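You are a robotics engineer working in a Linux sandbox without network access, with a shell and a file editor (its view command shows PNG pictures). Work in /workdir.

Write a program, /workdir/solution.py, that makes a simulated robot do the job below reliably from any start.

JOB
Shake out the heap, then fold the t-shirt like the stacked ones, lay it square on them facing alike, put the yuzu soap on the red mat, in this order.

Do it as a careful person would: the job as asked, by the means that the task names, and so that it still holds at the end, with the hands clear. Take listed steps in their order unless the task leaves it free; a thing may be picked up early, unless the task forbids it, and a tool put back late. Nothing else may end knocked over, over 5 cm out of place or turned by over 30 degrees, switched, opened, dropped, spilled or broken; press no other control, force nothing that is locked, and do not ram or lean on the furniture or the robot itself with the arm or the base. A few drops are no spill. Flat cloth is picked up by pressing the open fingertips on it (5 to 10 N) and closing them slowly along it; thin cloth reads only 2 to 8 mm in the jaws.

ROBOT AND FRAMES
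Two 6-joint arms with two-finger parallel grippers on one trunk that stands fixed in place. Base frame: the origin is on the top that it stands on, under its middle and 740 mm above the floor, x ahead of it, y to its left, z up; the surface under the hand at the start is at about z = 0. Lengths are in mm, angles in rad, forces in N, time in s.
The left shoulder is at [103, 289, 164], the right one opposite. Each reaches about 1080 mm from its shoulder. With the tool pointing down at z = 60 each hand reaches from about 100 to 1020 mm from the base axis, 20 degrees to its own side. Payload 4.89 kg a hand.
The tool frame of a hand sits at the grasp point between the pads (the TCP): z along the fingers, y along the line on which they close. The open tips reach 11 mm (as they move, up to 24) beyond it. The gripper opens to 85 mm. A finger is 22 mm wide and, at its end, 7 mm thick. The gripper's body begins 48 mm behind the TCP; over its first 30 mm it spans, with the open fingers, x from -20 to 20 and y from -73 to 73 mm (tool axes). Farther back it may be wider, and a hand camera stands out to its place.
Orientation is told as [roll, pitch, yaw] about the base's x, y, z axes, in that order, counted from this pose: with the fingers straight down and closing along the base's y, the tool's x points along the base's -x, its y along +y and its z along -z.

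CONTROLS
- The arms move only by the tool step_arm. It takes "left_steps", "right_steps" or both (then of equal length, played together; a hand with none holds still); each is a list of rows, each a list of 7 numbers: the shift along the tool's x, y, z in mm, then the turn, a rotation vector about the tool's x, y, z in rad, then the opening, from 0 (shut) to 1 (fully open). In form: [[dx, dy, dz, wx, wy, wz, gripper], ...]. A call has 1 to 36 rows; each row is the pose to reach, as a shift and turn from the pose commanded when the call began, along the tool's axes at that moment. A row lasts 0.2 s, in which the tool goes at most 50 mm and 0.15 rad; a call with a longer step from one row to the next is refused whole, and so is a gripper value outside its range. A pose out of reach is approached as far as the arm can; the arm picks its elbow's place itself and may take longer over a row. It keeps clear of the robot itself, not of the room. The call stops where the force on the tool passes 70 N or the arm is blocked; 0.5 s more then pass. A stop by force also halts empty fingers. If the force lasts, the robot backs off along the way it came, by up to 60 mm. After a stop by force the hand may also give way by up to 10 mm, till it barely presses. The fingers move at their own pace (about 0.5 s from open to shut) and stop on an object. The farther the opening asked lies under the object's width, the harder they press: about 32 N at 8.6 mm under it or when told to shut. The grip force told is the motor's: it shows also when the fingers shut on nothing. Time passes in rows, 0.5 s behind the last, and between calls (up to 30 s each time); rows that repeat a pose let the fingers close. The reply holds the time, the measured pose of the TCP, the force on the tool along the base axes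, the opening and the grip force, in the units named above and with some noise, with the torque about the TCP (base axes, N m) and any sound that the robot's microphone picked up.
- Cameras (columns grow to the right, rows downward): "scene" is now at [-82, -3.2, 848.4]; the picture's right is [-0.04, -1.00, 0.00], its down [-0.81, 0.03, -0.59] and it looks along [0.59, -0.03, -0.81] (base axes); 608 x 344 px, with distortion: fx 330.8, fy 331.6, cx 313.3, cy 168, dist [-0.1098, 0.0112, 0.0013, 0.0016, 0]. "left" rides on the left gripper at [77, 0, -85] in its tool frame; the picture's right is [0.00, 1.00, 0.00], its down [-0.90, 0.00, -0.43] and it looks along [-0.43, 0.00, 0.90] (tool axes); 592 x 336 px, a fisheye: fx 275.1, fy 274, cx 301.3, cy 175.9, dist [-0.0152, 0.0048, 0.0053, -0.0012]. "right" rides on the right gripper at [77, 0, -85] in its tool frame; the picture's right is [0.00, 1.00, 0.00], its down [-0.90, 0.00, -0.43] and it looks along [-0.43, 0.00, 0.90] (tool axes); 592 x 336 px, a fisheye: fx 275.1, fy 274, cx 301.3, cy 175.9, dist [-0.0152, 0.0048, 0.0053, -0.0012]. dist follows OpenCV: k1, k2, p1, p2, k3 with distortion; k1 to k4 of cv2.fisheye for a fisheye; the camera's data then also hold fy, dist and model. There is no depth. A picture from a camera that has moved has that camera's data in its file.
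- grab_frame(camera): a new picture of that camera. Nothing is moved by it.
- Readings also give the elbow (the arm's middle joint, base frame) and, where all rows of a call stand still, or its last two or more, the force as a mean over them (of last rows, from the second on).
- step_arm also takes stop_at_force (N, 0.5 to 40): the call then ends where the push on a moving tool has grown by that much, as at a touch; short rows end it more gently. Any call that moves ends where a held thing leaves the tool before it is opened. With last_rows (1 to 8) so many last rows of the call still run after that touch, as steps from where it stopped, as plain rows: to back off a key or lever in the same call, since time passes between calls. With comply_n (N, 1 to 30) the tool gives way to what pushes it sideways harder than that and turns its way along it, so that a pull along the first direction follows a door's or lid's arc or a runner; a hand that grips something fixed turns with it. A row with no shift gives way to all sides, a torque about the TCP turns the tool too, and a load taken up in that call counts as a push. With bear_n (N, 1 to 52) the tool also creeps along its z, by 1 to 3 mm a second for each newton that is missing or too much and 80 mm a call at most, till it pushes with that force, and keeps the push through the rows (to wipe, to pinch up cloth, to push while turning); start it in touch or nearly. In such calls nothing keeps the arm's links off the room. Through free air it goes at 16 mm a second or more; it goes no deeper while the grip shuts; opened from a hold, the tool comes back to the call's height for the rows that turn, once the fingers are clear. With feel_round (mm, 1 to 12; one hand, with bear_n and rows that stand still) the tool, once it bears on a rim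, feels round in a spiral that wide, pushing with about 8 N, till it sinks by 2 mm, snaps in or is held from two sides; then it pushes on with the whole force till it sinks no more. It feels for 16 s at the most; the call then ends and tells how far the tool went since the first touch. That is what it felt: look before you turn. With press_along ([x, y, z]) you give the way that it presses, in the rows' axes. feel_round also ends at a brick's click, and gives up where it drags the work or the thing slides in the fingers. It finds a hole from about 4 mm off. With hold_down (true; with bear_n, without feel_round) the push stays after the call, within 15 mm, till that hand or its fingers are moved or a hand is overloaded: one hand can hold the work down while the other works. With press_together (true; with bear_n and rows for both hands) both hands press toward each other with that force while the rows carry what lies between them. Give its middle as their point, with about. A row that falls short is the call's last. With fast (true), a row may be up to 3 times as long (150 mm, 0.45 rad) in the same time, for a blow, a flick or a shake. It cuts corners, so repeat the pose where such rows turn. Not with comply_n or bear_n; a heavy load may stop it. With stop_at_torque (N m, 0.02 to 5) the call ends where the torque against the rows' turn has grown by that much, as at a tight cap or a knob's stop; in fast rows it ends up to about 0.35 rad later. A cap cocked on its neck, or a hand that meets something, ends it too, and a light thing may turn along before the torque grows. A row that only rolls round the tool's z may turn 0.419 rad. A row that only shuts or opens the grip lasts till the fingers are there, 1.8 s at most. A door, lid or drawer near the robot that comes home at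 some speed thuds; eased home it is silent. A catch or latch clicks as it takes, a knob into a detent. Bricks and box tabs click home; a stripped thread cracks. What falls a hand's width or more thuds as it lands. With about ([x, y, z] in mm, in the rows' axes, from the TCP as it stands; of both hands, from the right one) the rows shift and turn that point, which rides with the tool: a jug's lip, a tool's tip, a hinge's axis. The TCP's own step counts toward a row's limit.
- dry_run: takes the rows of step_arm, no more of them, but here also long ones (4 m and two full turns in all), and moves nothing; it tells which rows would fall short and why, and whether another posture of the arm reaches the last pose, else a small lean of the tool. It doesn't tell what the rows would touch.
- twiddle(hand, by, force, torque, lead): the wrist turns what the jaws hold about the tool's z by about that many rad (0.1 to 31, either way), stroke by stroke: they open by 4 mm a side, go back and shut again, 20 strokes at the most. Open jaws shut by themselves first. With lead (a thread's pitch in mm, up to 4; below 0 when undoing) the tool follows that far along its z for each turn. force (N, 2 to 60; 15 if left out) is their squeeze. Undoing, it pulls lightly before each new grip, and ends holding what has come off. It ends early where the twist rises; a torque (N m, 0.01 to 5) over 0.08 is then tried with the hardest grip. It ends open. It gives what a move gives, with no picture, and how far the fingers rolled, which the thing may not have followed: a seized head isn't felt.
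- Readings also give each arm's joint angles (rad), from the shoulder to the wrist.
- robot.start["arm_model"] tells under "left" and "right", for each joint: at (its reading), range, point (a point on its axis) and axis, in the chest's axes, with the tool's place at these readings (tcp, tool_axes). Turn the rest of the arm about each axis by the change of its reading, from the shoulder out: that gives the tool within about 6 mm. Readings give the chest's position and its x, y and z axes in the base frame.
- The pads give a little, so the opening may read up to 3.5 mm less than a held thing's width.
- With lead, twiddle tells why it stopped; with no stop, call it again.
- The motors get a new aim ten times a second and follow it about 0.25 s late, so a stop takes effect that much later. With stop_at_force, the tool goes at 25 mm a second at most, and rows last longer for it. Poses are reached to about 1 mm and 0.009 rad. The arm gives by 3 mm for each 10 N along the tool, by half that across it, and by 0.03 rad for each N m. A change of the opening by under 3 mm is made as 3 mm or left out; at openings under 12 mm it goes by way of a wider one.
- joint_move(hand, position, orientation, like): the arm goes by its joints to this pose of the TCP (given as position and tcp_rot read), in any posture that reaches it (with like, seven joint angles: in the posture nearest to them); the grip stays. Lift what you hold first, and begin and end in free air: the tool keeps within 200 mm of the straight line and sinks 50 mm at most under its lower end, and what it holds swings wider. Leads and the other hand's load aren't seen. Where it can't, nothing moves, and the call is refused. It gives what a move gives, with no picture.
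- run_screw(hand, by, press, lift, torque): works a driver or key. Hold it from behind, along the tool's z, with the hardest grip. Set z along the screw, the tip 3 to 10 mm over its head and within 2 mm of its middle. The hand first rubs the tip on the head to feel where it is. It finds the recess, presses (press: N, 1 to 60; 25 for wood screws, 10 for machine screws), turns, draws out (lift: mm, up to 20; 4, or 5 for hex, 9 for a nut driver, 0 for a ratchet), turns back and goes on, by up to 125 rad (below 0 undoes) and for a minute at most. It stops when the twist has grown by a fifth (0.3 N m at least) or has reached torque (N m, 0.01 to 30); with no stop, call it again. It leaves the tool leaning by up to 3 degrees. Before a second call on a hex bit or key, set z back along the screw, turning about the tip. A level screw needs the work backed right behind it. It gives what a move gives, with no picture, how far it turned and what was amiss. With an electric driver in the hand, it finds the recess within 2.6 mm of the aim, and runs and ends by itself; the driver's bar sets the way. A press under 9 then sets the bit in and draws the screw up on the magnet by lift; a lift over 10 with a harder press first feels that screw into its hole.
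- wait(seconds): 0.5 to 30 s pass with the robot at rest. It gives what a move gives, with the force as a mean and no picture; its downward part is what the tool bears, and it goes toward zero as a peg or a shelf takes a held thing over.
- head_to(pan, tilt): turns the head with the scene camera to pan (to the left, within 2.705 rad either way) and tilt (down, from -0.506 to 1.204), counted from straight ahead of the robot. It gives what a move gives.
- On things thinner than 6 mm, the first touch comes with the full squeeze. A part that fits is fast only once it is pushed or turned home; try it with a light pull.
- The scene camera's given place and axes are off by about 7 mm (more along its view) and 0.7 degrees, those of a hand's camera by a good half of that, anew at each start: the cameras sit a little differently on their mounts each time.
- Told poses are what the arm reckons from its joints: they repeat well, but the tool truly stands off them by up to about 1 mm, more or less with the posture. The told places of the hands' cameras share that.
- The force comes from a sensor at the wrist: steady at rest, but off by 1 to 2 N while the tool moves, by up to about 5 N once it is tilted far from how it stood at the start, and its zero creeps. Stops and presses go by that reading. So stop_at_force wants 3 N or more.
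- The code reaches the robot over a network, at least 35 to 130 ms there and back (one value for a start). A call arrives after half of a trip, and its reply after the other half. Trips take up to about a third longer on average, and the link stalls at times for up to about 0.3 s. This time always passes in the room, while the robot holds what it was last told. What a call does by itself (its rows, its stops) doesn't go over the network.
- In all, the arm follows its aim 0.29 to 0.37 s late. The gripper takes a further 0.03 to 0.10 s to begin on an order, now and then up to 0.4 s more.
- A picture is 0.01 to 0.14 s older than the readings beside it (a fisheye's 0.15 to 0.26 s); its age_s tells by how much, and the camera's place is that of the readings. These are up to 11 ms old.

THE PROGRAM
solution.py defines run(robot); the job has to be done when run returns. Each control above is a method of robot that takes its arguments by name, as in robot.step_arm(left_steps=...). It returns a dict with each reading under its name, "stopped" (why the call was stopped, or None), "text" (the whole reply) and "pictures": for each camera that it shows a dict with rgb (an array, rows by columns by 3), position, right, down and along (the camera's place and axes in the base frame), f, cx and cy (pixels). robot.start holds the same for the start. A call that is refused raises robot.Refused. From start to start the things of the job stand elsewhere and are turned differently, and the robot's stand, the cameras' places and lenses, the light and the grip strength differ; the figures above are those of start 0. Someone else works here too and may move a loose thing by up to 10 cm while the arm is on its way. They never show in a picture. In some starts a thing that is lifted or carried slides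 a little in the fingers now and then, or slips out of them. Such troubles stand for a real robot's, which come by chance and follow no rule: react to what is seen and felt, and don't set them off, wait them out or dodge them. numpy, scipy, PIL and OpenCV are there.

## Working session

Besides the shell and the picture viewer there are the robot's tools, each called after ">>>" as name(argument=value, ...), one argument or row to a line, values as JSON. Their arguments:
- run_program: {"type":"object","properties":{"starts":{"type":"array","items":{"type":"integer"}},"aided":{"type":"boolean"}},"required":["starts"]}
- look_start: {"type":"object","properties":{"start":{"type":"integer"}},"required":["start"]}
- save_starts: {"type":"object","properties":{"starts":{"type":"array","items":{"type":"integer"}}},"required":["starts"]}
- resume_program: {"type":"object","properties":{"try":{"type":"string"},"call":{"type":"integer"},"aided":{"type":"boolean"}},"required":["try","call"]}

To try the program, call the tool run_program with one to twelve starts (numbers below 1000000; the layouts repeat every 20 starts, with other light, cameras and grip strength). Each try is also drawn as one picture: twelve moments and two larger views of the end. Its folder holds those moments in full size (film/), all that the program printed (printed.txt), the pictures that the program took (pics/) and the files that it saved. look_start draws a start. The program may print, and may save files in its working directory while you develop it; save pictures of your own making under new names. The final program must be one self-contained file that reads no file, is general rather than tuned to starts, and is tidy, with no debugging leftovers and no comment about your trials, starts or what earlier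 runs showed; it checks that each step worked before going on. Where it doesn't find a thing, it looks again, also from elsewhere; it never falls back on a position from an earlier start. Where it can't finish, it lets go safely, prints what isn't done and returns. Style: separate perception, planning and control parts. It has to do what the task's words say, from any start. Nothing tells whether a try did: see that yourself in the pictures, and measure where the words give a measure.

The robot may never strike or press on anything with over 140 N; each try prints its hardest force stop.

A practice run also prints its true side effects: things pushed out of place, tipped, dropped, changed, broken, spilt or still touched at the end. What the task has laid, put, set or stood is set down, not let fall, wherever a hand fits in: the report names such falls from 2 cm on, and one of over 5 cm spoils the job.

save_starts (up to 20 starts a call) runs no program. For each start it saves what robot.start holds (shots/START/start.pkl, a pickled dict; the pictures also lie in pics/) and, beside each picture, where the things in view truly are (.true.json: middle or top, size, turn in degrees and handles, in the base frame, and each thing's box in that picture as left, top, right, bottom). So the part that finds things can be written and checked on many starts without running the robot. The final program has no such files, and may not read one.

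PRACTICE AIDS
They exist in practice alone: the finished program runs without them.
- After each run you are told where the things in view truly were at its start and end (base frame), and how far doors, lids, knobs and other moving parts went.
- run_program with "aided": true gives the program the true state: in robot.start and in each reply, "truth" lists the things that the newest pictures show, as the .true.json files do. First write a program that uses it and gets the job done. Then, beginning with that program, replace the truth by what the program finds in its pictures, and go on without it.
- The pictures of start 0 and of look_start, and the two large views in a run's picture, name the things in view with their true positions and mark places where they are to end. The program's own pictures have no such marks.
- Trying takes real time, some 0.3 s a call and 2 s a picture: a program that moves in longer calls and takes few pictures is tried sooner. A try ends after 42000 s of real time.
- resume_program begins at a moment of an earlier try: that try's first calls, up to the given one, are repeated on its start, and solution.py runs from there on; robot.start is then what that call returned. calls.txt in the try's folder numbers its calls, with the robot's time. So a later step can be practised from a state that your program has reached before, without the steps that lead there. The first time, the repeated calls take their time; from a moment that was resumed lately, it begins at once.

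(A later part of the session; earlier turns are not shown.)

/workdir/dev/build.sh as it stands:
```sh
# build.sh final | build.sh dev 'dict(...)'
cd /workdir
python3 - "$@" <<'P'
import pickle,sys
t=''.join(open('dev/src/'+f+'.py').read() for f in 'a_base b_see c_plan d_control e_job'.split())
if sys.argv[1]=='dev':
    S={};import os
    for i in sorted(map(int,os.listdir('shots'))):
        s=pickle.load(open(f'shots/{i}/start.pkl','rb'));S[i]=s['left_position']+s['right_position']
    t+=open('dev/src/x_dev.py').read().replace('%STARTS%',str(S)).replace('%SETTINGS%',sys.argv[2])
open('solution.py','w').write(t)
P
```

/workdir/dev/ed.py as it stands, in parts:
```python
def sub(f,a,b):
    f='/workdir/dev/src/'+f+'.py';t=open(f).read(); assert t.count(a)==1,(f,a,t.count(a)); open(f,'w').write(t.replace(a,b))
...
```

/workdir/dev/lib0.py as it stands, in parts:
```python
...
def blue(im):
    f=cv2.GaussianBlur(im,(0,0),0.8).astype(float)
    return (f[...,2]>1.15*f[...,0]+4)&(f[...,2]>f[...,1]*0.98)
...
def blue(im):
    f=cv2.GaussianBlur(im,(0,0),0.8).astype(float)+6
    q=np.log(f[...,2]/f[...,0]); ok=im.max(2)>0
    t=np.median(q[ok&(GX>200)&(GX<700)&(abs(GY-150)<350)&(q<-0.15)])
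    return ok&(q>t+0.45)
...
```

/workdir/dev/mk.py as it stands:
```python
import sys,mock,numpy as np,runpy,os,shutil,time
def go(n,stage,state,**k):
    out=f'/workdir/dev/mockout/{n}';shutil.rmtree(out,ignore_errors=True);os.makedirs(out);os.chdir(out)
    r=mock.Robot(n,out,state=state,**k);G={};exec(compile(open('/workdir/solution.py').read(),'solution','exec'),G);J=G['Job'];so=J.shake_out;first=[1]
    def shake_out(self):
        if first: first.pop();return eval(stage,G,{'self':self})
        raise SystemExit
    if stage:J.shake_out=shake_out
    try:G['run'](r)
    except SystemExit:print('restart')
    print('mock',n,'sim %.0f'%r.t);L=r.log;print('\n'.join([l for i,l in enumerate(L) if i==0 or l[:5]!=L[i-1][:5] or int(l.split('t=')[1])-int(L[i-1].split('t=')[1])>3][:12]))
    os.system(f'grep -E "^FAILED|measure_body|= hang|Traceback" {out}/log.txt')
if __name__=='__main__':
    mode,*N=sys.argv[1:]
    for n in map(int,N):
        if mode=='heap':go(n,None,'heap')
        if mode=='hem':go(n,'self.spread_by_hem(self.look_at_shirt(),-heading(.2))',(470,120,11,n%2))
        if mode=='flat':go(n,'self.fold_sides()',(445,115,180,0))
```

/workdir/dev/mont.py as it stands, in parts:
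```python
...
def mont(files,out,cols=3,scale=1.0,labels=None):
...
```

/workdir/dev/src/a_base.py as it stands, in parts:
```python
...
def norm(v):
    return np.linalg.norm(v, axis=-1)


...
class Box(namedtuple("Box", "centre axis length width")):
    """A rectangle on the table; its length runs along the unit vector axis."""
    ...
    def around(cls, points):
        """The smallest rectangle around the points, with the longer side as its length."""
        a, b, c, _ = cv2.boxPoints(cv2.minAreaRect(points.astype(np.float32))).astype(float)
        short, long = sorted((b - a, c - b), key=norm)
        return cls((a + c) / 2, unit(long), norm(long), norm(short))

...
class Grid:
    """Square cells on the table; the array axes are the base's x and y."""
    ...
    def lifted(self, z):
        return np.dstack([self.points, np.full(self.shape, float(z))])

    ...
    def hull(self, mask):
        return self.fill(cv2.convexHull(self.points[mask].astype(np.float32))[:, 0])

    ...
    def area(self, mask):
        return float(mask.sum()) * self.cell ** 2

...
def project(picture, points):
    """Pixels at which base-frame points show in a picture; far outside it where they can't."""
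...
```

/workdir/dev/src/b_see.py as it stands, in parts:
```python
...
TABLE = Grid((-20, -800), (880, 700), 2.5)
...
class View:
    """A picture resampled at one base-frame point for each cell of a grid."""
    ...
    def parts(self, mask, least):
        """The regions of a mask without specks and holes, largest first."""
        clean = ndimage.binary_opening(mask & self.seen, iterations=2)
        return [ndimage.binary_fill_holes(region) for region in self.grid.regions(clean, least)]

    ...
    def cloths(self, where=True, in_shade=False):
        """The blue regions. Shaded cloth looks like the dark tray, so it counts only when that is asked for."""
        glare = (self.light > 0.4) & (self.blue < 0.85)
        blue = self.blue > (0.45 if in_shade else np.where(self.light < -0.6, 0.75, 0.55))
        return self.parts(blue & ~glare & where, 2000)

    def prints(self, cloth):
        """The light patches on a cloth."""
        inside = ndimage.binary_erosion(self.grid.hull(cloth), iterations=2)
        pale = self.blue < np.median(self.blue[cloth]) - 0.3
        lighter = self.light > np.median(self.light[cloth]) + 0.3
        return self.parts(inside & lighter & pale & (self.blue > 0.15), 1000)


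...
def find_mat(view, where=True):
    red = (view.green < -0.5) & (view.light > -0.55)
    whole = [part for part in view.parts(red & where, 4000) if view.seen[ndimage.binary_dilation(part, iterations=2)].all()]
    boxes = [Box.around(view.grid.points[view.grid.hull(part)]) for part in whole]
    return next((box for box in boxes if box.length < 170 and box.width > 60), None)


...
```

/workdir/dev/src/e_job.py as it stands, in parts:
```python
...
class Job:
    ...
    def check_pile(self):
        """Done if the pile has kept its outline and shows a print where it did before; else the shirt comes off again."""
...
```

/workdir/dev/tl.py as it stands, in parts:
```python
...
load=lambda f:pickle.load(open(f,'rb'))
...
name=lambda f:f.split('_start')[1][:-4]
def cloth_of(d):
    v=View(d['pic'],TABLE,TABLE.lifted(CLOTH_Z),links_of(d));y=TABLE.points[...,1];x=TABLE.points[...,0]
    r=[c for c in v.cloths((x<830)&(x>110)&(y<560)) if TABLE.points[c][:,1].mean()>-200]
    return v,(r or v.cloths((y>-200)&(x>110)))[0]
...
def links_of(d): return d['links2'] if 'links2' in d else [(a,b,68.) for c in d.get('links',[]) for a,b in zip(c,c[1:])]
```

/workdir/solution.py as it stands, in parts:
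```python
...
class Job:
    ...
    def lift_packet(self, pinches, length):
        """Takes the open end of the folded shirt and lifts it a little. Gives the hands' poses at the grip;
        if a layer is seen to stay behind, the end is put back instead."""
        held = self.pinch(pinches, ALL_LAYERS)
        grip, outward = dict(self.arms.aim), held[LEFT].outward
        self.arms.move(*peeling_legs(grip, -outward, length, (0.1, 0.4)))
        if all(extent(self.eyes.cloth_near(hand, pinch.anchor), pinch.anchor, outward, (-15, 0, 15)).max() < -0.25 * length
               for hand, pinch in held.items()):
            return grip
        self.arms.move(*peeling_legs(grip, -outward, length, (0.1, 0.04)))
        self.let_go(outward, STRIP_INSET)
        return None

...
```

View /tmp/st1.png

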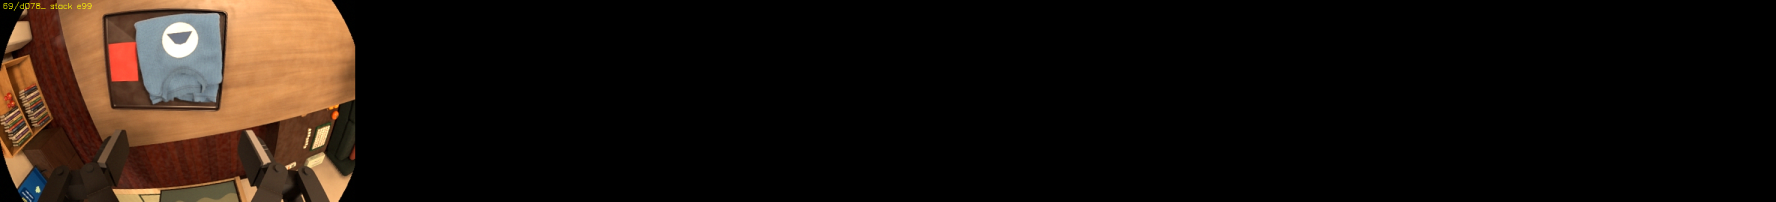

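```bash
cd /workdir/dev; cat tl.py | head -40; sh build.sh final; cat > fillr.py <<'E'
from tl import *
rng=np.random.default_rng(1)
def aug(p,k,g): return {**p,'rgb':np.clip(p['rgb']*g*np.exp([k,0,-k]),0,255).astype(np.uint8)}
for run in sys.argv[1:]:
  for f in sorted(glob.glob(f'/workdir/runs/{run}_start*/d*check_pile.look_at_stack_right.pkl')):
    d=load(f);c=d['stack'][0];g=Grid(c-330,c+330,1.5);out=[]
    for k,gain in((0,1),(.08,1.2),(-.08,1.2),(.08,.8),(-.08,.8)):
        v=View(aug(d['pic'],k,gain),g,g.lifted(62),links_of(d));C=sorted(v.cloths(),key=lambda p:norm(g.points[p].mean(0)-c))[0]
        b=Box.around(g.points[C]);P=v.prints(C)
        out.append(f"{g.area(C)/b.length/b.width:.2f}/{g.area(P[0]) if P else 0:.0f}/{'m' if find_mat(View(aug(d['pic'],k,gain),g,g.lifted(6),links_of(d))) else '-'}")
    print(f.split('/')[3],*out)
E
python3 fillr.py 017 020
```

```text
import glob,pickle,json,sys
exec(open('/workdir/dev/src/a_base.py').read()+open('/workdir/dev/src/b_see.py').read())
from mont import mont
np.set_printoptions(precision=1,suppress=True,linewidth=200)
load=lambda f:pickle.load(open(f,'rb'))
files=lambda p:sorted(glob.glob('/workdir/runs/'+p+'.pkl'),key=lambda f:(len(f.split('/')[-2]),f))
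name=lambda f:f.split('_start')[1][:-4]
def cloth_of(d):
    v=View(d['pic'],TABLE,TABLE.lifted(CLOTH_Z),links_of(d));y=TABLE.points[...,1];x=TABLE.points[...,0]
    r=[c for c in v.cloths((x<830)&(x>110)&(y<560)) if TABLE.points[c][:,1].mean()>-200]
    return v,(r or v.cloths((y>-200)&(x>110)))[0]
G=Grid((130,-250),(830,550),2.)
def canvas(d,G=G):
    px=project(d['pic'],G.lifted(CLOTH_Z)).astype(np.float32);return cv2.remap(d['pic']['rgb'],px[...,0],px[...,1],cv2.INTER_LINEAR)[::-1,::-1,::-1].copy()
def uv(p,G=G): return tuple(np.round((np.array(G.shape)-1-(p-G.low)/G.cell)[::-1]).astype(int).tolist())
def dot(im,p,c,r=3,G=G): cv2.circle(im,uv(p,G),r,c,1)
def line(im,p,q,c,G=G): cv2.line(im,uv(p,G),uv(q,G),c,1)
def poly(im,P,c,G=G): [line(im,p,q,c,G) for p,q in zip(P,np.roll(P,1,0))]
def links_of(d): return d['links2'] if 'links2' in d else [(a,b,68.) for c in d.get('links',[]) for a,b in zip(c,c[1:])]
017_start40 0.90/6437/m 0.90/2048/m 0.90/6496/m 0.91/6451/m 0.90/6401/m
017_start42 0.91/6142/m 0.91/0/m 0.91/4198/m 0.91/6147/m 0.91/6111/m
017_start44 0.93/6595/m 0.92/0/- 0.93/0/m 0.92/6595/m 0.92/6574/m
017_start45 0.95/5893/m 0.95/0/m 0.95/6273/m 0.95/6064/m 0.95/3998/m
017_start50 0.91/5731/m 0.91/0/- 0.91/0/m 0.91/5751/m 0.91/5720/m
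017_start53 0.95/6138/m 0.95/2092/m 0.95/6134/m 0.95/6142/m 0.95/6120/m
017_start54 0.92/6516/m 0.92/1663/m 0.92/6512/m 0.92/6518/m 0.92/6505/m
017_start57 0.91/4298/m 0.90/0/m 0.93/4331/m 0.90/4360/m 0.91/4234/m
017_start59 0.94/6754/m 0.94/0/m 0.94/6764/m 0.94/6764/m 0.94/6736/m
020_start60 0.96/6471/m 0.96/0/m 0.96/6487/m 0.96/6476/m 0.96/6442/m
020_start61 0.94/6091/m 0.94/0/m 0.94/6156/m 0.94/6100/m 0.94/6064/m
020_start62 0.87/3742/m 0.87/0/- 0.86/3816/m 0.87/3884/m 0.87/3560/m
020_start63 0.93/6599/m 0.93/0/m 0.93/6692/m 0.93/6610/m 0.93/6568/m
020_start66 0.90/6106/m 0.90/5375/m 0.90/6113/m 0.90/6129/m 0.90/6091/m
020_start67 0.93/6532/m 0.93/6541/m 0.93/6525/m 0.93/6543/m 0.93/6514/m
020_start68 0.95/6194/m 0.95/6183/m 0.95/6221/m 0.95/6210/m 0.95/6170/m
020_start69 0.91/2794/m 0.91/0/m 0.91/6293/m 0.91/2824/m 0.91/1856/m
020_start71 0.93/6208/m 0.93/1440/m 0.93/6268/m 0.93/6217/m 0.94/6167/m
020_start72 0.95/6782/m 0.95/0/m 0.95/6757/m 0.95/6784/m 0.95/6748/m
020_start75 0.92/6070/m 0.93/0/m 0.92/6235/m 0.92/6080/m 0.92/6041/m
020_start75 0.96/6291/m 0.96/0/m 0.96/6502/m 0.96/6296/m 0.95/6250/m
020_start76 0.93/6509/m 0.93/0/m 0.91/6613/m 0.92/6516/m 0.93/6482/m
```

```bash
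cd /workdir/dev; cat > prstat.py <<'E'
from tl import *
def aug(p,k,g): return {**p,'rgb':np.clip(p['rgb']*g*np.exp([k,0,-k]),0,255).astype(np.uint8)}
for run in sys.argv[1:]:
  for f in sorted(glob.glob(f'/workdir/runs/{run}_start*/d*look_at_stack_right.pkl')):
    if 'put_on' in f: continue
    d=load(f);c=d['stack'][0];g=Grid(c-330,c+330,1.5);out=[]
    v=View(aug(d['pic'],-.08,.9),g,g.lifted(62),links_of(d));C=sorted(v.cloths(),key=lambda p:norm(g.points[p].mean(0)-c))[0];P=v.prints(C)
    if not P: continue
    P=g.hull(P[0]);rest=ndimage.binary_erosion(C,iterations=4)&~ndimage.binary_dilation(P,iterations=25);P&=v.light>np.median(v.light[C])+.3
    for k,gain in((0,1),(.08,1.2)):
        v=View(aug(d['pic'],k,gain),g,g.lifted(62),links_of(d));b,l=np.median(v.blue[C]),np.median(v.light[C])
        out.append(f"| cloth {b:.2f} {l:.2f} print db {np.median(v.blue[P])-b:.2f} dl {np.median(v.light[P])-l:.2f} rest dl max {np.percentile(v.light[rest],99.5)-l:.2f}")
    px=project(d['pic'],g.lifted(62)[P]).astype(int)
    print(f.split('/')[3],'pile' if 'check' in f else 'stck',*out,np.median(d['pic']['rgb'][px[:,1],px[:,0]],0))
E
python3 prstat.py 020 017
```

```text
020_start60 stck | cloth 1.06 0.05 print db -0.48 dl 0.63 rest dl max 0.14 | cloth 1.06 0.02 print db -0.31 dl 0.49 rest dl max 0.14 [255. 255. 247.]
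020_start60 pile | cloth 1.01 0.06 print db -0.46 dl 0.68 rest dl max 0.19 | cloth 1.01 0.04 print db -0.25 dl 0.55 rest dl max 0.19 [252. 255. 231.]
020_start61 stck | cloth 1.11 0.11 print db -0.48 dl 0.64 rest dl max 0.27 | cloth 1.11 0.10 print db -0.31 dl 0.51 rest dl max 0.27 [255. 254. 235.]
020_start61 pile | cloth 1.07 0.21 print db -0.46 dl 0.60 rest dl max 0.35 | cloth 1.06 0.20 print db -0.24 dl 0.47 rest dl max 0.35 [254. 250. 232.]
020_start62 stck | cloth 1.05 0.09 print db -0.45 dl 0.43 rest dl max 0.25 | cloth 1.01 0.08 print db -0.29 dl 0.27 rest dl max 0.21 [255. 255. 255.]
020_start62 pile | cloth 0.97 0.12 print db -0.35 dl 0.47 rest dl max 0.28 | cloth 0.97 0.10 print db -0.20 dl 0.36 rest dl max 0.28 [239. 242. 241.]
020_start63 stck | cloth 1.08 0.09 print db -0.51 dl 0.67 rest dl max 0.25 | cloth 1.09 0.06 print db -0.33 dl 0.56 rest dl max 0.26 [254. 243. 214.]
020_start63 pile | cloth 1.02 0.09 print db -0.36 dl 0.72 rest dl max 0.30 | cloth 1.03 0.07 print db -0.18 dl 0.59 rest dl max 0.31 [254. 253. 239.]
020_start66 stck | cloth 1.07 0.09 print db -0.51 dl 0.68 rest dl max 0.19 | cloth 1.07 0.07 print db -0.33 dl 0.56 rest dl max 0.19 [255. 248. 219.]
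020_start66 pile | cloth 1.03 0.14 print db -0.58 dl 0.59 rest dl max 0.23 | cloth 1.03 0.11 print db -0.49 dl 0.56 rest dl max 0.24 [224. 201. 171.]
020_start67 stck | cloth 1.12 0.03 print db -0.61 dl 0.73 rest dl max 0.21 | cloth 1.12 0.00 print db -0.54 dl 0.73 rest dl max 0.21 [214. 198. 170.]
020_start67 pile | cloth 1.08 0.09 print db -0.59 dl 0.69 rest dl max 0.22 | cloth 1.09 0.07 print db -0.51 dl 0.68 rest dl max 0.22 [216. 203. 175.]
020_start68 stck | cloth 1.08 0.06 print db -0.61 dl 0.71 rest dl max 0.22 | cloth 1.09 0.04 print db -0.46 dl 0.65 rest dl max 0.22 [242. 226. 209.]
020_start68 pile | cloth 1.03 0.10 print db -0.53 dl 0.69 rest dl max 0.33 | cloth 1.03 0.08 print db -0.34 dl 0.61 rest dl max 0.34 [247. 233. 220.]
020_start69 stck | cloth 1.08 0.10 print db -0.48 dl 0.67 rest dl max 0.13 | cloth 1.09 0.06 print db -0.25 dl 0.55 rest dl max 0.13 [254. 248. 222.]
020_start69 pile | cloth 1.01 0.09 print db -0.32 dl 0.59 rest dl max 0.60 | cloth 1.01 0.06 print db -0.14 dl 0.44 rest dl max 0.44 [255. 255. 245.]
020_start71 stck | cloth 1.07 0.11 print db -0.49 dl 0.57 rest dl max 0.20 | cloth 1.07 0.09 print db -0.34 dl 0.42 rest dl max 0.20 [255. 255. 253.]
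020_start71 pile | cloth 1.02 0.12 print db -0.43 dl 0.63 rest dl max 0.26 | cloth 1.02 0.09 print db -0.31 dl 0.56 rest dl max 0.27 [230. 235. 219.]
020_start72 stck | cloth 1.06 0.03 print db -0.59 dl 0.73 rest dl max 0.13 | cloth 1.07 0.00 print db -0.39 dl 0.63 rest dl max 0.13 [254. 236. 195.]
020_start72 pile | cloth 1.02 0.06 print db -0.46 dl 0.72 rest dl max 0.13 | cloth 1.03 0.03 print db -0.23 dl 0.59 rest dl max 0.13 [255. 254. 216.]
020_start75 stck | cloth 1.04 0.06 print db -0.42 dl 0.60 rest dl max 0.15 | cloth 1.02 0.04 print db -0.24 dl 0.45 rest dl max 0.15 [255. 254. 245.]
020_start75 pile | cloth 0.99 0.05 print db -0.32 dl 0.62 rest dl max 0.18 | cloth 0.97 0.03 print db -0.16 dl 0.47 rest dl max 0.18 [255. 255. 250.]
020_start75 pile | cloth 1.00 0.07 print db -0.32 dl 0.59 rest dl max 0.14 | cloth 0.97 0.05 print db -0.16 dl 0.43 rest dl max 0.14 [255. 255. 252.]
020_start76 stck | cloth 1.09 0.08 print db -0.47 dl 0.64 rest dl max 0.28 | cloth 1.09 0.06 print db -0.31 dl 0.51 rest dl max 0.28 [255. 254. 243.]
020_start76 pile | cloth 1.03 0.10 print db -0.43 dl 0.65 rest dl max 0.39 | cloth 1.03 0.09 print db -0.24 dl 0.52 rest dl max 0.39 [255. 254. 237.]
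017_start40 stck | cloth 1.07 0.12 print db -0.45 dl 0.64 rest dl max 0.27 | cloth 1.08 0.09 print db -0.26 dl 0.51 rest dl max 0.28 [255. 253. 231.]
017_start40 pile | cloth 1.02 0.19 print db -0.47 dl 0.58 rest dl max 0.32 | cloth 1.03 0.16 print db -0.34 dl 0.53 rest dl max 0.32 [231. 220. 194.]
017_start42 stck | cloth 1.04 0.07 print db -0.45 dl 0.61 rest dl max 0.12 | cloth 1.05 0.04 print db -0.25 dl 0.48 rest dl max 0.12 [253. 250. 238.]
017_start42 pile | cloth 0.98 0.08 print db -0.33 dl 0.49 rest dl max 0.11 | cloth 0.94 0.06 print db -0.18 dl 0.33 rest dl max 0.12 [255. 255. 255.]
017_start44 stck | cloth 1.04 0.12 print db -0.44 dl 0.59 rest dl max 0.13 | cloth 1.04 0.09 print db -0.28 dl 0.44 rest dl max 0.13 [255. 254. 249.]
017_start44 pile | cloth 0.98 0.12 print db -0.35 dl 0.48 rest dl max 0.13 | cloth 0.96 0.10 print db -0.20 dl 0.32 rest dl max 0.13 [255. 255. 255.]
017_start45 stck | cloth 1.05 0.04 print db -0.43 dl 0.62 rest dl max 0.12 | cloth 1.05 0.01 print db -0.27 dl 0.54 rest dl max 0.12 [238. 230. 215.]
017_start45 pile | cloth 0.98 0.06 print db -0.33 dl 0.61 rest dl max 0.14 | cloth 0.99 0.03 print db -0.16 dl 0.53 rest dl max 0.14 [238. 231. 220.]
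017_start48 stck | cloth 1.07 0.02 print db -0.58 dl 0.71 rest dl max 0.11 | cloth 1.08 -0.01 print db -0.40 dl 0.62 rest dl max 0.11 [244. 233. 206.]
017_start50 stck | cloth 1.03 0.06 print db -0.43 dl 0.55 rest dl max 0.16 | cloth 1.01 0.05 print db -0.27 dl 0.40 rest dl max 0.16 [255. 254. 252.]
017_start50 pile | cloth 0.99 0.10 print db -0.36 dl 0.47 rest dl max 0.23 | cloth 0.94 0.10 print db -0.20 dl 0.31 rest dl max 0.22 [255. 255. 254.]
017_start51 stck | cloth 1.09 0.07 print db -0.53 dl 0.70 rest dl max 0.11 | cloth 1.10 0.03 print db -0.39 dl 0.65 rest dl max 0.11 [233. 221. 192.]
017_start53 stck | cloth 1.06 0.06 print db -0.56 dl 0.71 rest dl max 0.16 | cloth 1.07 0.03 print db -0.39 dl 0.62 rest dl max 0.16 [254. 228. 191.]
017_start53 pile | cloth 1.01 0.08 print db -0.51 dl 0.68 rest dl max 0.22 | cloth 1.02 0.05 print db -0.30 dl 0.58 rest dl max 0.22 [255. 232. 195.]
017_start54 stck | cloth 1.08 0.09 print db -0.61 dl 0.70 rest dl max 0.14 | cloth 1.08 0.06 print db -0.42 dl 0.60 rest dl max 0.14 [253. 241. 216.]
017_start54 pile | cloth 1.02 0.11 print db -0.55 dl 0.71 rest dl max 0.16 | cloth 1.02 0.09 print db -0.34 dl 0.61 rest dl max 0.16 [254. 240. 217.]
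017_start56 stck | cloth 1.11 0.04 print db -0.57 dl 0.70 rest dl max 0.19 | cloth 1.12 0.02 print db -0.53 dl 0.69 rest dl max 0.19 [210. 202. 181.]
017_start57 stck | cloth 1.07 0.09 print db -0.44 dl 0.57 rest dl max 0.30 | cloth 1.06 0.08 print db -0.29 dl 0.41 rest dl max 0.30 [255. 254. 252.]
017_start57 pile | cloth 1.02 0.19 print db -0.39 dl 0.57 rest dl max 0.35 | cloth 1.02 0.17 print db -0.23 dl 0.43 rest dl max 0.35 [254. 252. 245.]
017_start59 stck | cloth 1.07 0.03 print db -0.53 dl 0.68 rest dl max 0.11 | cloth 1.08 0.01 print db -0.42 dl 0.65 rest dl max 0.11 [228. 218. 194.]
017_start59 pile | cloth 1.00 0.06 print db -0.42 dl 0.68 rest dl max 0.12 | cloth 1.01 0.03 print db -0.26 dl 0.60 rest dl max 0.12 [238. 236. 212.]
```

```bash
cd /workdir/dev; cat > prcmp.py <<'E'
from tl import *
def aug(p,k,g): return {**p,'rgb':np.clip(p['rgb']*g*np.exp([k,0,-k]),0,255).astype(np.uint8)}
def new(self,cloth,least=1000):
    inside = ndimage.binary_erosion(self.grid.hull(cloth), iterations=2)
    paler, lighter = np.median(self.blue[cloth]) - self.blue, self.light - np.median(self.light[cloth])
    return self.parts(inside & (paler > 0.1) & (lighter > 0.24) & (paler + lighter > 0.5) & (self.blue > 0.15), least)
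ims=[];labs=[];n=0
for run in sys.argv[1:]:
  for f in sorted(glob.glob(f'/workdir/runs/{run}_start*/d*.pkl')):
    kind='s' if f.endswith('look_at_stack_right.pkl') else 'f' if f.endswith('fold_sides.look_at_shirt_scene.pkl') else 'h' if f.endswith('by_hem_scene.pkl') else None
    if not kind or 'put_on' in f: continue
    d=load(f);out=[];n+=1
    for k,gain in((0,1),(.08,1.2),(-.08,1.2)):
        p=aug(d['pic'],k,gain)
        if kind=='s':
            c=d['stack'][0];g=Grid(c-330,c+330,1.5);v=View(p,g,g.lifted(62 if 'check' in f else 33),links_of(d));C=sorted(v.cloths(),key=lambda p:norm(g.points[p].mean(0)-c))[0]
        elif kind=='f': v,C=cloth_of({**d,'pic':p});g=TABLE
        else:
            g=Grid((0,-90),(500,310),2.5);v=View(p,g,g.lifted(430)[...,::-1],links_of(d));C=v.cloths()[0]
        A=lambda P:int(g.area(P[0])) if P else 0
        out.append((A(v.prints(C)),A(new(v,C,100))))
    o=np.array(out)
    if (o[0,0]==0 and o[:,1].max()>300) or (o[0,0]>0 and o[:,1].min()<4000):
        print(f.split('/')[3],name(f)[:8],kind,out);ims.append(d['pic']['rgb'][...,::-1]);labs.append(name(f)[:8])
print(n);mont(ims[:30],'/tmp/prcmp.png',5,.6,labs[:30])
E
python3 prcmp.py 020 019 017
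```

```text
020_start63 63/d030_ h [(0, 375), (0, 468), (0, 393)]
017_start57 57/d033_ h [(0, 318), (0, 475), (0, 0)]
137
```

```bash
cd /workdir/dev; cat ed.py; python3 - <<'E'
from ed import *
sub('b_see','''        pale = self.blue < np.median(self.blue[cloth]) - 0.3
        lighter = self.light > np.median(self.light[cloth]) + 0.3
        return self.parts(inside & lighter & pale & (self.blue > 0.15), 1000)
''','''        paler, lighter = np.median(self.blue[cloth]) - self.blue, self.light - np.median(self.light[cloth])
        return self.parts(inside & (paler > 0.1) & (lighter > 0.24) & (paler + lighter > 0.5) & (self.blue > 0.15), 1500)
''')
E
grep -n "paler" src/b_see.py
sh build.sh dev 'dict(FOLD_TOLERANCE=100,PILE_TOLERANCE=100,PRINT_TOLERANCE=100)'; sed -i 's/< -0.25 \* length/< 1e9/' ../solution.py; timeout 500 python3 mk.py flat 1 2>&1 | tail -20
```

```text
def sub(f,a,b):
    f='/workdir/dev/src/'+f+'.py';t=open(f).read(); assert t.count(a)==1,(f,a,t.count(a)); open(f,'w').write(t.replace(a,b))
def cut(f,a,b,new):
    f='/workdir/dev/src/'+f+'.py';t=open(f).read(); assert t.count(a)==1,(f,a,t.count(a)); i=t.index(a); j=t.index(b,i); open(f,'w').write(t[:i]+new+t[j:])
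83:        paler, lighter = np.median(self.blue[cloth]) - self.blue, self.light - np.median(self.light[cloth])
84:        return self.parts(inside & (paler > 0.1) & (lighter > 0.24) & (paler + lighter > 0.5) & (self.blue > 0.15), 1500)
= measure_body (([446.62 115.14] [-1.   -0.01] 466.20 350.03) 4.98)
= measure_body (([446.12 104.96] [-1.   -0.01] 462.80 192.55) 47.50)
= measure_body (([412.22 118.62] [-0.99 -0.14] 220.59 194.81) 73.18)
mock 1 sim 117
```

```bash
cd /workdir/dev; sh build.sh dev 'dict(TIME_LIMIT=500)'; cp -r src old/src021; cp ../solution.py old/solution021.py
```

```text
(no output)
```

>>> run_program(
  starts=[84,85,90,93,94,97,98,99,89,96,81,95],
  aided=true,
)

```text
start 84: the program ran to its end; ended at 504 s after 327 calls; force stops 0; side effects: none; picture: runs/021_start84/film.png
truly, at the start (base frame, mm): blue t-shirt middle [479.0, 107.0, 37.0], its own corners (two of the hem, then the upper outer ends) [[490.0, 180.0, 3.0], [499.0, 93.0, 20.0], [377.0, 102.0, 1.0], [561.0, 154.0, 1.0]], the middle of its top edge [423.0, 20.0, 3.0], 16% lying open; yuzu soap middle [659.0, 296.0, 12.0], turned -72.0 degrees; red mat top [426.0, -498.0, 6.0], turned -112.0 degrees; folded blue t-shirt middle [486.0, -328.0, 36.0], turned -110.0 degrees; folded blue t-shirt middle [492.0, -342.0, 15.0], turned -113.0 degrees
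truly, at the end (base frame, mm): blue t-shirt middle [473.0, -318.0, 59.0], its own corners (two of the hem, then the upper outer ends) [[585.0, -310.0, 56.0], [566.0, -406.0, 54.0], [501.0, -395.0, 56.0], [492.0, -328.0, 51.0]], the middle of its top edge [592.0, -352.0, 48.0], 29% lying open; yuzu soap middle [427.0, -499.0, 19.0], turned 158.0 degrees; red mat top [426.0, -498.0, 6.0], turned -112.0 degrees; black guest tray middle [471.0, -384.0, 10.0], turned -112.0 degrees; folded blue t-shirt middle [486.0, -328.0, 36.0], turned -110.0 degrees; folded blue t-shirt middle [492.0, -342.0, 15.0], turned -113.0 degrees

start 85: the program ran to its end; ended at 340 s after 208 calls; force stops 0; side effects: none; picture: runs/021_start85/film.png
truly, at the start (base frame, mm): blue t-shirt middle [466.0, 144.0, 37.0], its own corners (two of the hem, then the upper outer ends) [[472.0, 217.0, 3.0], [487.0, 131.0, 20.0], [365.0, 131.0, 1.0], [544.0, 197.0, 1.0]], the middle of its top edge [416.0, 53.0, 3.0], 16% lying open; yuzu soap middle [606.0, 447.0, 12.0], turned -102.0 degrees; red mat top [507.0, -486.0, 6.0], turned -76.0 degrees; folded blue t-shirt middle [457.0, -312.0, 36.0], turned -75.0 degrees
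truly, at the end (base frame, mm): blue t-shirt middle [440.0, -318.0, 58.0], its own corners (two of the hem, then the upper outer ends) [[528.0, -239.0, 55.0], [558.0, -339.0, 58.0], [506.0, -371.0, 55.0], [458.0, -256.0, 58.0]], the middle of its top edge [554.0, -273.0, 48.0], 28% lying open; yuzu soap middle [504.0, -488.0, 19.0], turned -166.0 degrees; red mat top [507.0, -486.0, 6.0], turned -76.0 degrees; black guest tray middle [478.0, -366.0, 10.0], turned -76.0 degrees; folded blue t-shirt middle [457.0, -312.0, 36.0], turned -75.0 degrees; folded blue t-shirt middle [471.0, -311.0, 15.0], turned -78.0 degrees

start 90: the program ran to its end; ended at 347 s after 210 calls; force stops 0; side effects: none; picture: runs/021_start90/film.png
truly, at the start (base frame, mm): blue t-shirt middle [468.0, 129.0, 37.0], its own corners (two of the hem, then the upper outer ends) [[476.0, 202.0, 3.0], [490.0, 116.0, 20.0], [367.0, 118.0, 1.0], [548.0, 180.0, 1.0]], the middle of its top edge [417.0, 39.0, 3.0], 16% lying open; yuzu soap middle [609.0, 393.0, 12.0], turned -85.0 degrees; red mat top [492.0, -516.0, 6.0], turned -97.0 degrees; folded blue t-shirt middle [507.0, -336.0, 36.0], turned -96.0 degrees; folded blue t-shirt middle [516.0, -348.0, 15.0], turned -98.0 degrees
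truly, at the end (base frame, mm): blue t-shirt middle [494.0, -338.0, 59.0], its own corners (two of the hem, then the upper outer ends) [[614.0, -282.0, 59.0], [597.0, -391.0, 54.0], [536.0, -414.0, 56.0], [516.0, -249.0, 59.0]], the middle of its top edge [610.0, -347.0, 53.0], 28% lying open; yuzu soap middle [490.0, -518.0, 19.0], turned 173.0 degrees; red mat top [492.0, -516.0, 6.0], turned -97.0 degrees; black guest tray middle [507.0, -394.0, 10.0], turned -97.0 degrees; folded blue t-shirt middle [507.0, -336.0, 36.0], turned -96.0 degrees; folded blue t-shirt middle [516.0, -348.0, 15.0], turned -98.0 degrees

start 93: the program ran to its end; ended at 525 s after 299 calls; force stops 0; side effects: none; picture: runs/021_start93/film.png
truly, at the start (base frame, mm): blue t-shirt middle [414.0, 176.0, 37.0], its own corners (two of the hem, then the upper outer ends) [[415.0, 250.0, 3.0], [437.0, 166.0, 20.0], [315.0, 156.0, 1.0], [488.0, 235.0, 1.0]], the middle of its top edge [372.0, 81.0, 3.0], 16% lying open; yuzu soap middle [529.0, 387.0, 12.0], turned -66.0 degrees; red mat top [456.0, -441.0, 6.0], turned -93.0 degrees; folded blue t-shirt middle [459.0, -261.0, 36.0], turned -92.0 degrees; folded blue t-shirt middle [469.0, -274.0, 15.0], turned -95.0 degrees; black guest tray middle [463.0, -319.0, 10.0], turned -93.0 degrees
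truly, at the end (base frame, mm): blue t-shirt middle [438.0, -257.0, 58.0], its own corners (two of the hem, then the upper outer ends) [[550.0, -219.0, 53.0], [544.0, -323.0, 56.0], [486.0, -296.0, 59.0], [465.0, -256.0, 70.0]], the middle of its top edge [565.0, -258.0, 48.0], 29% lying open; yuzu soap middle [455.0, -439.0, 19.0], turned 177.0 degrees; red mat top [456.0, -441.0, 6.0], turned -93.0 degrees; black guest tray middle [463.0, -319.0, 10.0], turned -93.0 degrees; folded blue t-shirt middle [460.0, -261.0, 36.0], turned -92.0 degrees; folded blue t-shirt middle [469.0, -274.0, 15.0], turned -95.0 degrees

start 94: the program ran to its end; ended at 236 s after 163 calls; force stops 0; side effects: none; picture: runs/021_start94/film.png
truly, at the start (base frame, mm): blue t-shirt middle [446.0, 82.0, 35.0], its own corners (two of the hem, then the upper outer ends) [[508.0, 100.0, 1.0], [452.0, 59.0, 1.0], [343.0, 106.0, 2.0], [426.0, 124.0, 1.0]], the middle of its top edge [433.0, 105.0, 77.0], 17% lying open; yuzu soap middle [564.0, 404.0, 12.0], turned -82.0 degrees; red mat top [314.0, -619.0, 6.0], turned -115.0 degrees
truly, at the end (base frame, mm): blue t-shirt middle [374.0, -444.0, 59.0], its own corners (two of the hem, then the upper outer ends) [[501.0, -442.0, 57.0], [437.0, -533.0, 53.0], [396.0, -506.0, 51.0], [382.0, -466.0, 60.0]], the middle of its top edge [481.0, -504.0, 48.0], 29% lying open; yuzu soap middle [311.0, -618.0, 19.0], turned 154.0 degrees; red mat top [314.0, -619.0, 6.0], turned -116.0 degrees; black guest tray middle [367.0, -508.0, 10.0], turned -116.0 degrees; folded blue t-shirt middle [385.0, -454.0, 36.0], turned -114.0 degrees; folded blue t-shirt middle [390.0, -466.0, 15.0], turned -117.0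 degrees

start 97: the program ran to its end; ended at 335 s after 214 calls; force stops 0; side effects: none; picture: runs/021_start97/film.png
truly, at the start (base frame, mm): blue t-shirt middle [428.0, 148.0, 37.0], its own corners (two of the hem, then the upper outer ends) [[426.0, 74.0, 3.0], [406.0, 159.0, 20.0], [528.0, 166.0, 1.0], [353.0, 91.0, 1.0]], the middle of its top edge [473.0, 242.0, 3.0], 17% lying open; yuzu soap middle [687.0, 465.0, 12.0], turned -124.0 degrees; red mat top [525.0, -473.0, 6.0], turned -71.0 degrees; folded blue t-shirt middle [461.0, -304.0, 36.0], turned -70.0 degrees; folded blue t-shirt middle [475.0, -302.0, 15.0], turned -73.0 degrees; black guest tray middle [486.0, -356.0, 10.0], turned -71.0 degrees
truly, at the end (base frame, mm): blue t-shirt middle [442.0, -306.0, 57.0], its own corners (two of the hem, then the upper outer ends) [[528.0, -213.0, 54.0], [561.0, -314.0, 57.0], [442.0, -271.0, 51.0], [461.0, -325.0, 56.0]], the middle of its top edge [568.0, -278.0, 50.0], 30% lying open; yuzu soap middle [523.0, -473.0, 19.0], turned -162.0 degrees; red mat top [525.0, -473.0, 6.0], turned -71.0 degrees; black guest tray middle [486.0, -356.0, 10.0], turned -71.0 degrees; folded blue t-shirt middle [461.0, -304.0, 36.0], turned -70.0 degrees; folded blue t-shirt middle [475.0, -302.0, 15.0], turned -73.0 degrees

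start 98: the program ran to its end; ended at 282 s after 182 calls; force stops 0; side effects: none; picture: runs/021_start98/film.png
truly, at the start (base frame, mm): blue t-shirt middle [431.0, 128.0, 37.0], its own corners (two of the hem, then the upper outer ends) [[426.0, 55.0, 3.0], [410.0, 141.0, 20.0], [532.0, 142.0, 1.0], [353.0, 75.0, 1.0]], the middle of its top edge [481.0, 220.0, 3.0], 17% lying open; yuzu soap middle [651.0, 272.0, 12.0], turned -111.0 degrees; red mat top [466.0, -503.0, 6.0], turned -84.0 degrees; folded blue t-shirt middle [441.0, -324.0, 36.0], turned -83.0 degrees; folded blue t-shirt middle [455.0, -325.0, 15.0], turned -86.0 degrees; black guest tray middle [453.0, -381.0, 10.0], turned -84.0 degrees
truly, at the end (base frame, mm): blue t-shirt middle [430.0, -330.0, 58.0], its own corners (two of the hem, then the upper outer ends) [[528.0, -265.0, 57.0], [550.0, -356.0, 60.0], [437.0, -290.0, 51.0], [457.0, -341.0, 67.0]], the middle of its top edge [556.0, -320.0, 51.0], 29% lying open; yuzu soap middle [467.0, -505.0, 19.0], turned -174.0 degrees; red mat top [466.0, -503.0, 6.0], turned -84.0 degrees; black guest tray middle [454.0, -381.0, 10.0], turned -84.0 degrees; folded blue t-shirt middle [441.0, -324.0, 36.0], turned -83.0 degrees; folded blue t-shirt middle [455.0, -325.0, 15.0], turned -86.0 degrees

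start 99: the program ran to its end; ended at 566 s after 344 calls; force stops 0; side effects: none; picture: runs/021_start99/film.png
truly, at the start (base frame, mm): blue t-shirt middle [410.0, 113.0, 35.0], its own corners (two of the hem, then the upper outer ends) [[351.0, 88.0, 1.0], [400.0, 135.0, 1.0], [516.0, 103.0, 2.0], [435.0, 74.0, 1.0]], the middle of its top edge [426.0, 92.0, 77.0], 17% lying open; yuzu soap middle [620.0, 321.0, 12.0], turned -113.0 degrees; red mat top [536.0, -522.0, 6.0], turned -67.0 degrees; folded blue t-shirt middle [458.0, -359.0, 36.0], turned -66.0 degrees; folded blue t-shirt middle [471.0, -360.0, 15.0], turned -68.0 degrees; black guest tray middle [487.0, -409.0, 10.0], turned -67.0 degrees
truly, at the end (base frame, mm): blue t-shirt middle [445.0, -358.0, 58.0], its own corners (two of the hem, then the upper outer ends) [[512.0, -266.0, 60.0], [561.0, -360.0, 66.0], [444.0, -342.0, 51.0], [473.0, -354.0, 55.0]], the middle of its top edge [565.0, -325.0, 50.0], 30% lying open; yuzu soap middle [161.0, -171.0, 12.0], turned -117.0 degrees; red mat top [536.0, -522.0, 6.0], turned -67.0 degrees; folded blue t-shirt middle [458.0, -359.0, 36.0], turned -66.0 degrees; folded blue t-shirt middle [471.0, -360.0, 15.0], turned -68.0 degrees; black guest tray middle [487.0, -409.0, 10.0], turned -67.0 degrees
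Not done: shake out, fold and stack the t-shirt; put the soap on the mat. Reason: the shirt does not hang out.

start 89: the program ran to its end; ended at 394 s after 251 calls; force stops 0; side effects: nightwear tray was pushed out of place; yuzu soap was let fall 2 cm into its place; picture: runs/021_start89/film.png
truly, at the start (base frame, mm): blue t-shirt middle [439.0, 120.0, 37.0], its own corners (two of the hem, then the upper outer ends) [[432.0, 47.0, 3.0], [418.0, 133.0, 20.0], [540.0, 131.0, 1.0], [360.0, 69.0, 1.0]], the middle of its top edge [491.0, 211.0, 3.0], 17% lying open; yuzu soap middle [579.0, 465.0, 12.0], turned -81.0 degrees; red mat top [427.0, -553.0, 6.0], turned -105.0 degrees; folded blue t-shirt middle [466.0, -377.0, 36.0], turned -103.0 degrees; folded blue t-shirt middle [473.0, -393.0, 15.0], turned -106.0 degrees
truly, at the end (base frame, mm): blue t-shirt middle [484.0, -227.0, 58.0], its own corners (two of the hem, then the upper outer ends) [[600.0, -196.0, 56.0], [573.0, -292.0, 55.0], [533.0, -273.0, 68.0], [482.0, -250.0, 53.0]], the middle of its top edge [607.0, -253.0, 48.0], 29% lying open; yuzu soap middle [443.0, -432.0, 19.0], turned 165.0 degrees; red mat top [451.0, -403.0, 6.0], turned -106.0 degrees; black guest tray middle [484.0, -284.0, 10.0], turned -106.0 degrees; folded blue t-shirt middle [493.0, -227.0, 36.0], turned -105.0 degrees; folded blue t-shirt middle [500.0, -242.0, 15.0], turned -107.0 degrees
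Not done: put the soap on the mat. Reason: the soap could not be put in its place.

start 96: the program ran to its end; ended at 343 s after 207 calls; force stops 0; side effects: none; picture: runs/021_start96/film.png
truly, at the start (base frame, mm): blue t-shirt middle [451.0, 122.0, 37.0], its own corners (two of the hem, then the upper outer ends) [[457.0, 195.0, 3.0], [472.0, 110.0, 20.0], [350.0, 109.0, 1.0], [529.0, 175.0, 1.0]], the middle of its top edge [401.0, 31.0, 3.0], 16% lying open; yuzu soap middle [613.0, 391.0, 12.0], turned -84.0 degrees; red mat top [520.0, -523.0, 6.0], turned -70.0 degrees; folded blue t-shirt middle [452.0, -355.0, 36.0], turned -69.0 degrees; folded blue t-shirt middle [465.0, -356.0, 15.0], turned -72.0 degrees
truly, at the end (base frame, mm): blue t-shirt middle [438.0, -358.0, 58.0], its own corners (two of the hem, then the upper outer ends) [[527.0, -267.0, 60.0], [556.0, -386.0, 61.0], [498.0, -414.0, 56.0], [450.0, -317.0, 66.0]], the middle of its top edge [546.0, -305.0, 57.0], 29% lying open; yuzu soap middle [519.0, -517.0, 19.0], turned -160.0 degrees; red mat top [520.0, -523.0, 6.0], turned -70.0 degrees; black guest tray middle [478.0, -407.0, 10.0], turned -70.0 degrees; folded blue t-shirt middle [452.0, -355.0, 36.0], turned -69.0 degrees; folded blue t-shirt middle [465.0, -356.0, 15.0], turned -72.0 degrees

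start 81: the program ran to its end; ended at 237 s after 166 calls; force stops 0; side effects: none; picture: runs/021_start81/film.png
truly, at the start (base frame, mm): blue t-shirt middle [423.0, 113.0, 35.0], its own corners (two of the hem, then the upper outer ends) [[361.0, 92.0, 1.0], [415.0, 136.0, 1.0], [527.0, 96.0, 2.0], [444.0, 73.0, 1.0]], the middle of its top edge [437.0, 91.0, 77.0], 17% lying open; yuzu soap middle [659.0, 415.0, 12.0], turned -69.0 degrees; red mat top [458.0, -517.0, 6.0], turned -85.0 degrees; folded blue t-shirt middle [434.0, -338.0, 36.0], turned -83.0 degrees; folded blue t-shirt middle [448.0, -338.0, 15.0], turned -86.0 degrees; black guest tray middle [446.0, -394.0, 10.0], turned -85.0 degrees
truly, at the end (base frame, mm): blue t-shirt middle [418.0, -338.0, 60.0], its own corners (two of the hem, then the upper outer ends) [[520.0, -285.0, 54.0], [517.0, -380.0, 50.0], [454.0, -313.0, 53.0], [439.0, -358.0, 56.0]], the middle of its top edge [540.0, -312.0, 48.0], 28% lying open; yuzu soap middle [454.0, -519.0, 19.0], turned -175.0 degrees; red mat top [458.0, -517.0, 6.0], turned -85.0 degrees; black guest tray middle [446.0, -394.0, 10.0], turned -85.0 degrees; folded blue t-shirt middle [434.0, -338.0, 36.0], turned -83.0 degrees; folded blue t-shirt middle [448.0, -338.0, 15.0], turned -86.0 degrees

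start 95: the program ran to its end; ended at 208 s after 151 calls; force stops 0; side effects: none; picture: runs/021_start95/film.png
truly, at the start (base frame, mm): blue t-shirt middle [436.0, 109.0, 35.0], its own corners (two of the hem, then the upper outer ends) [[375.0, 86.0, 1.0], [427.0, 132.0, 1.0], [541.0, 95.0, 2.0], [459.0, 69.0, 1.0]], the middle of its top edge [451.0, 87.0, 77.0], 17% lying open; yuzu soap middle [564.0, 309.0, 12.0], turned -111.0 degrees; red mat top [495.0, -503.0, 6.0], turned -96.0 degrees; folded blue t-shirt middle [506.0, -323.0, 36.0], turned -94.0 degrees; folded blue t-shirt middle [514.0, -334.0, 15.0], turned -97.0 degrees; black guest tray middle [507.0, -381.0, 10.0], turned -96.0 degrees
truly, at the end (base frame, mm): blue t-shirt middle [496.0, -319.0, 58.0], its own corners (two of the hem, then the upper outer ends) [[597.0, -283.0, 54.0], [609.0, -377.0, 55.0], [513.0, -294.0, 56.0], [510.0, -329.0, 55.0]], the middle of its top edge [619.0, -340.0, 48.0], 29% lying open; yuzu soap middle [494.0, -503.0, 19.0], turned 174.0 degrees; red mat top [495.0, -503.0, 6.0], turned -96.0 degrees; black guest tray middle [507.0, -381.0, 10.0], turned -96.0 degrees; folded blue t-shirt middle [506.0, -323.0, 36.0], turned -94.0 degrees; folded blue t-shirt middle [515.0, -334.0, 15.0], turned -97.0 degrees
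```

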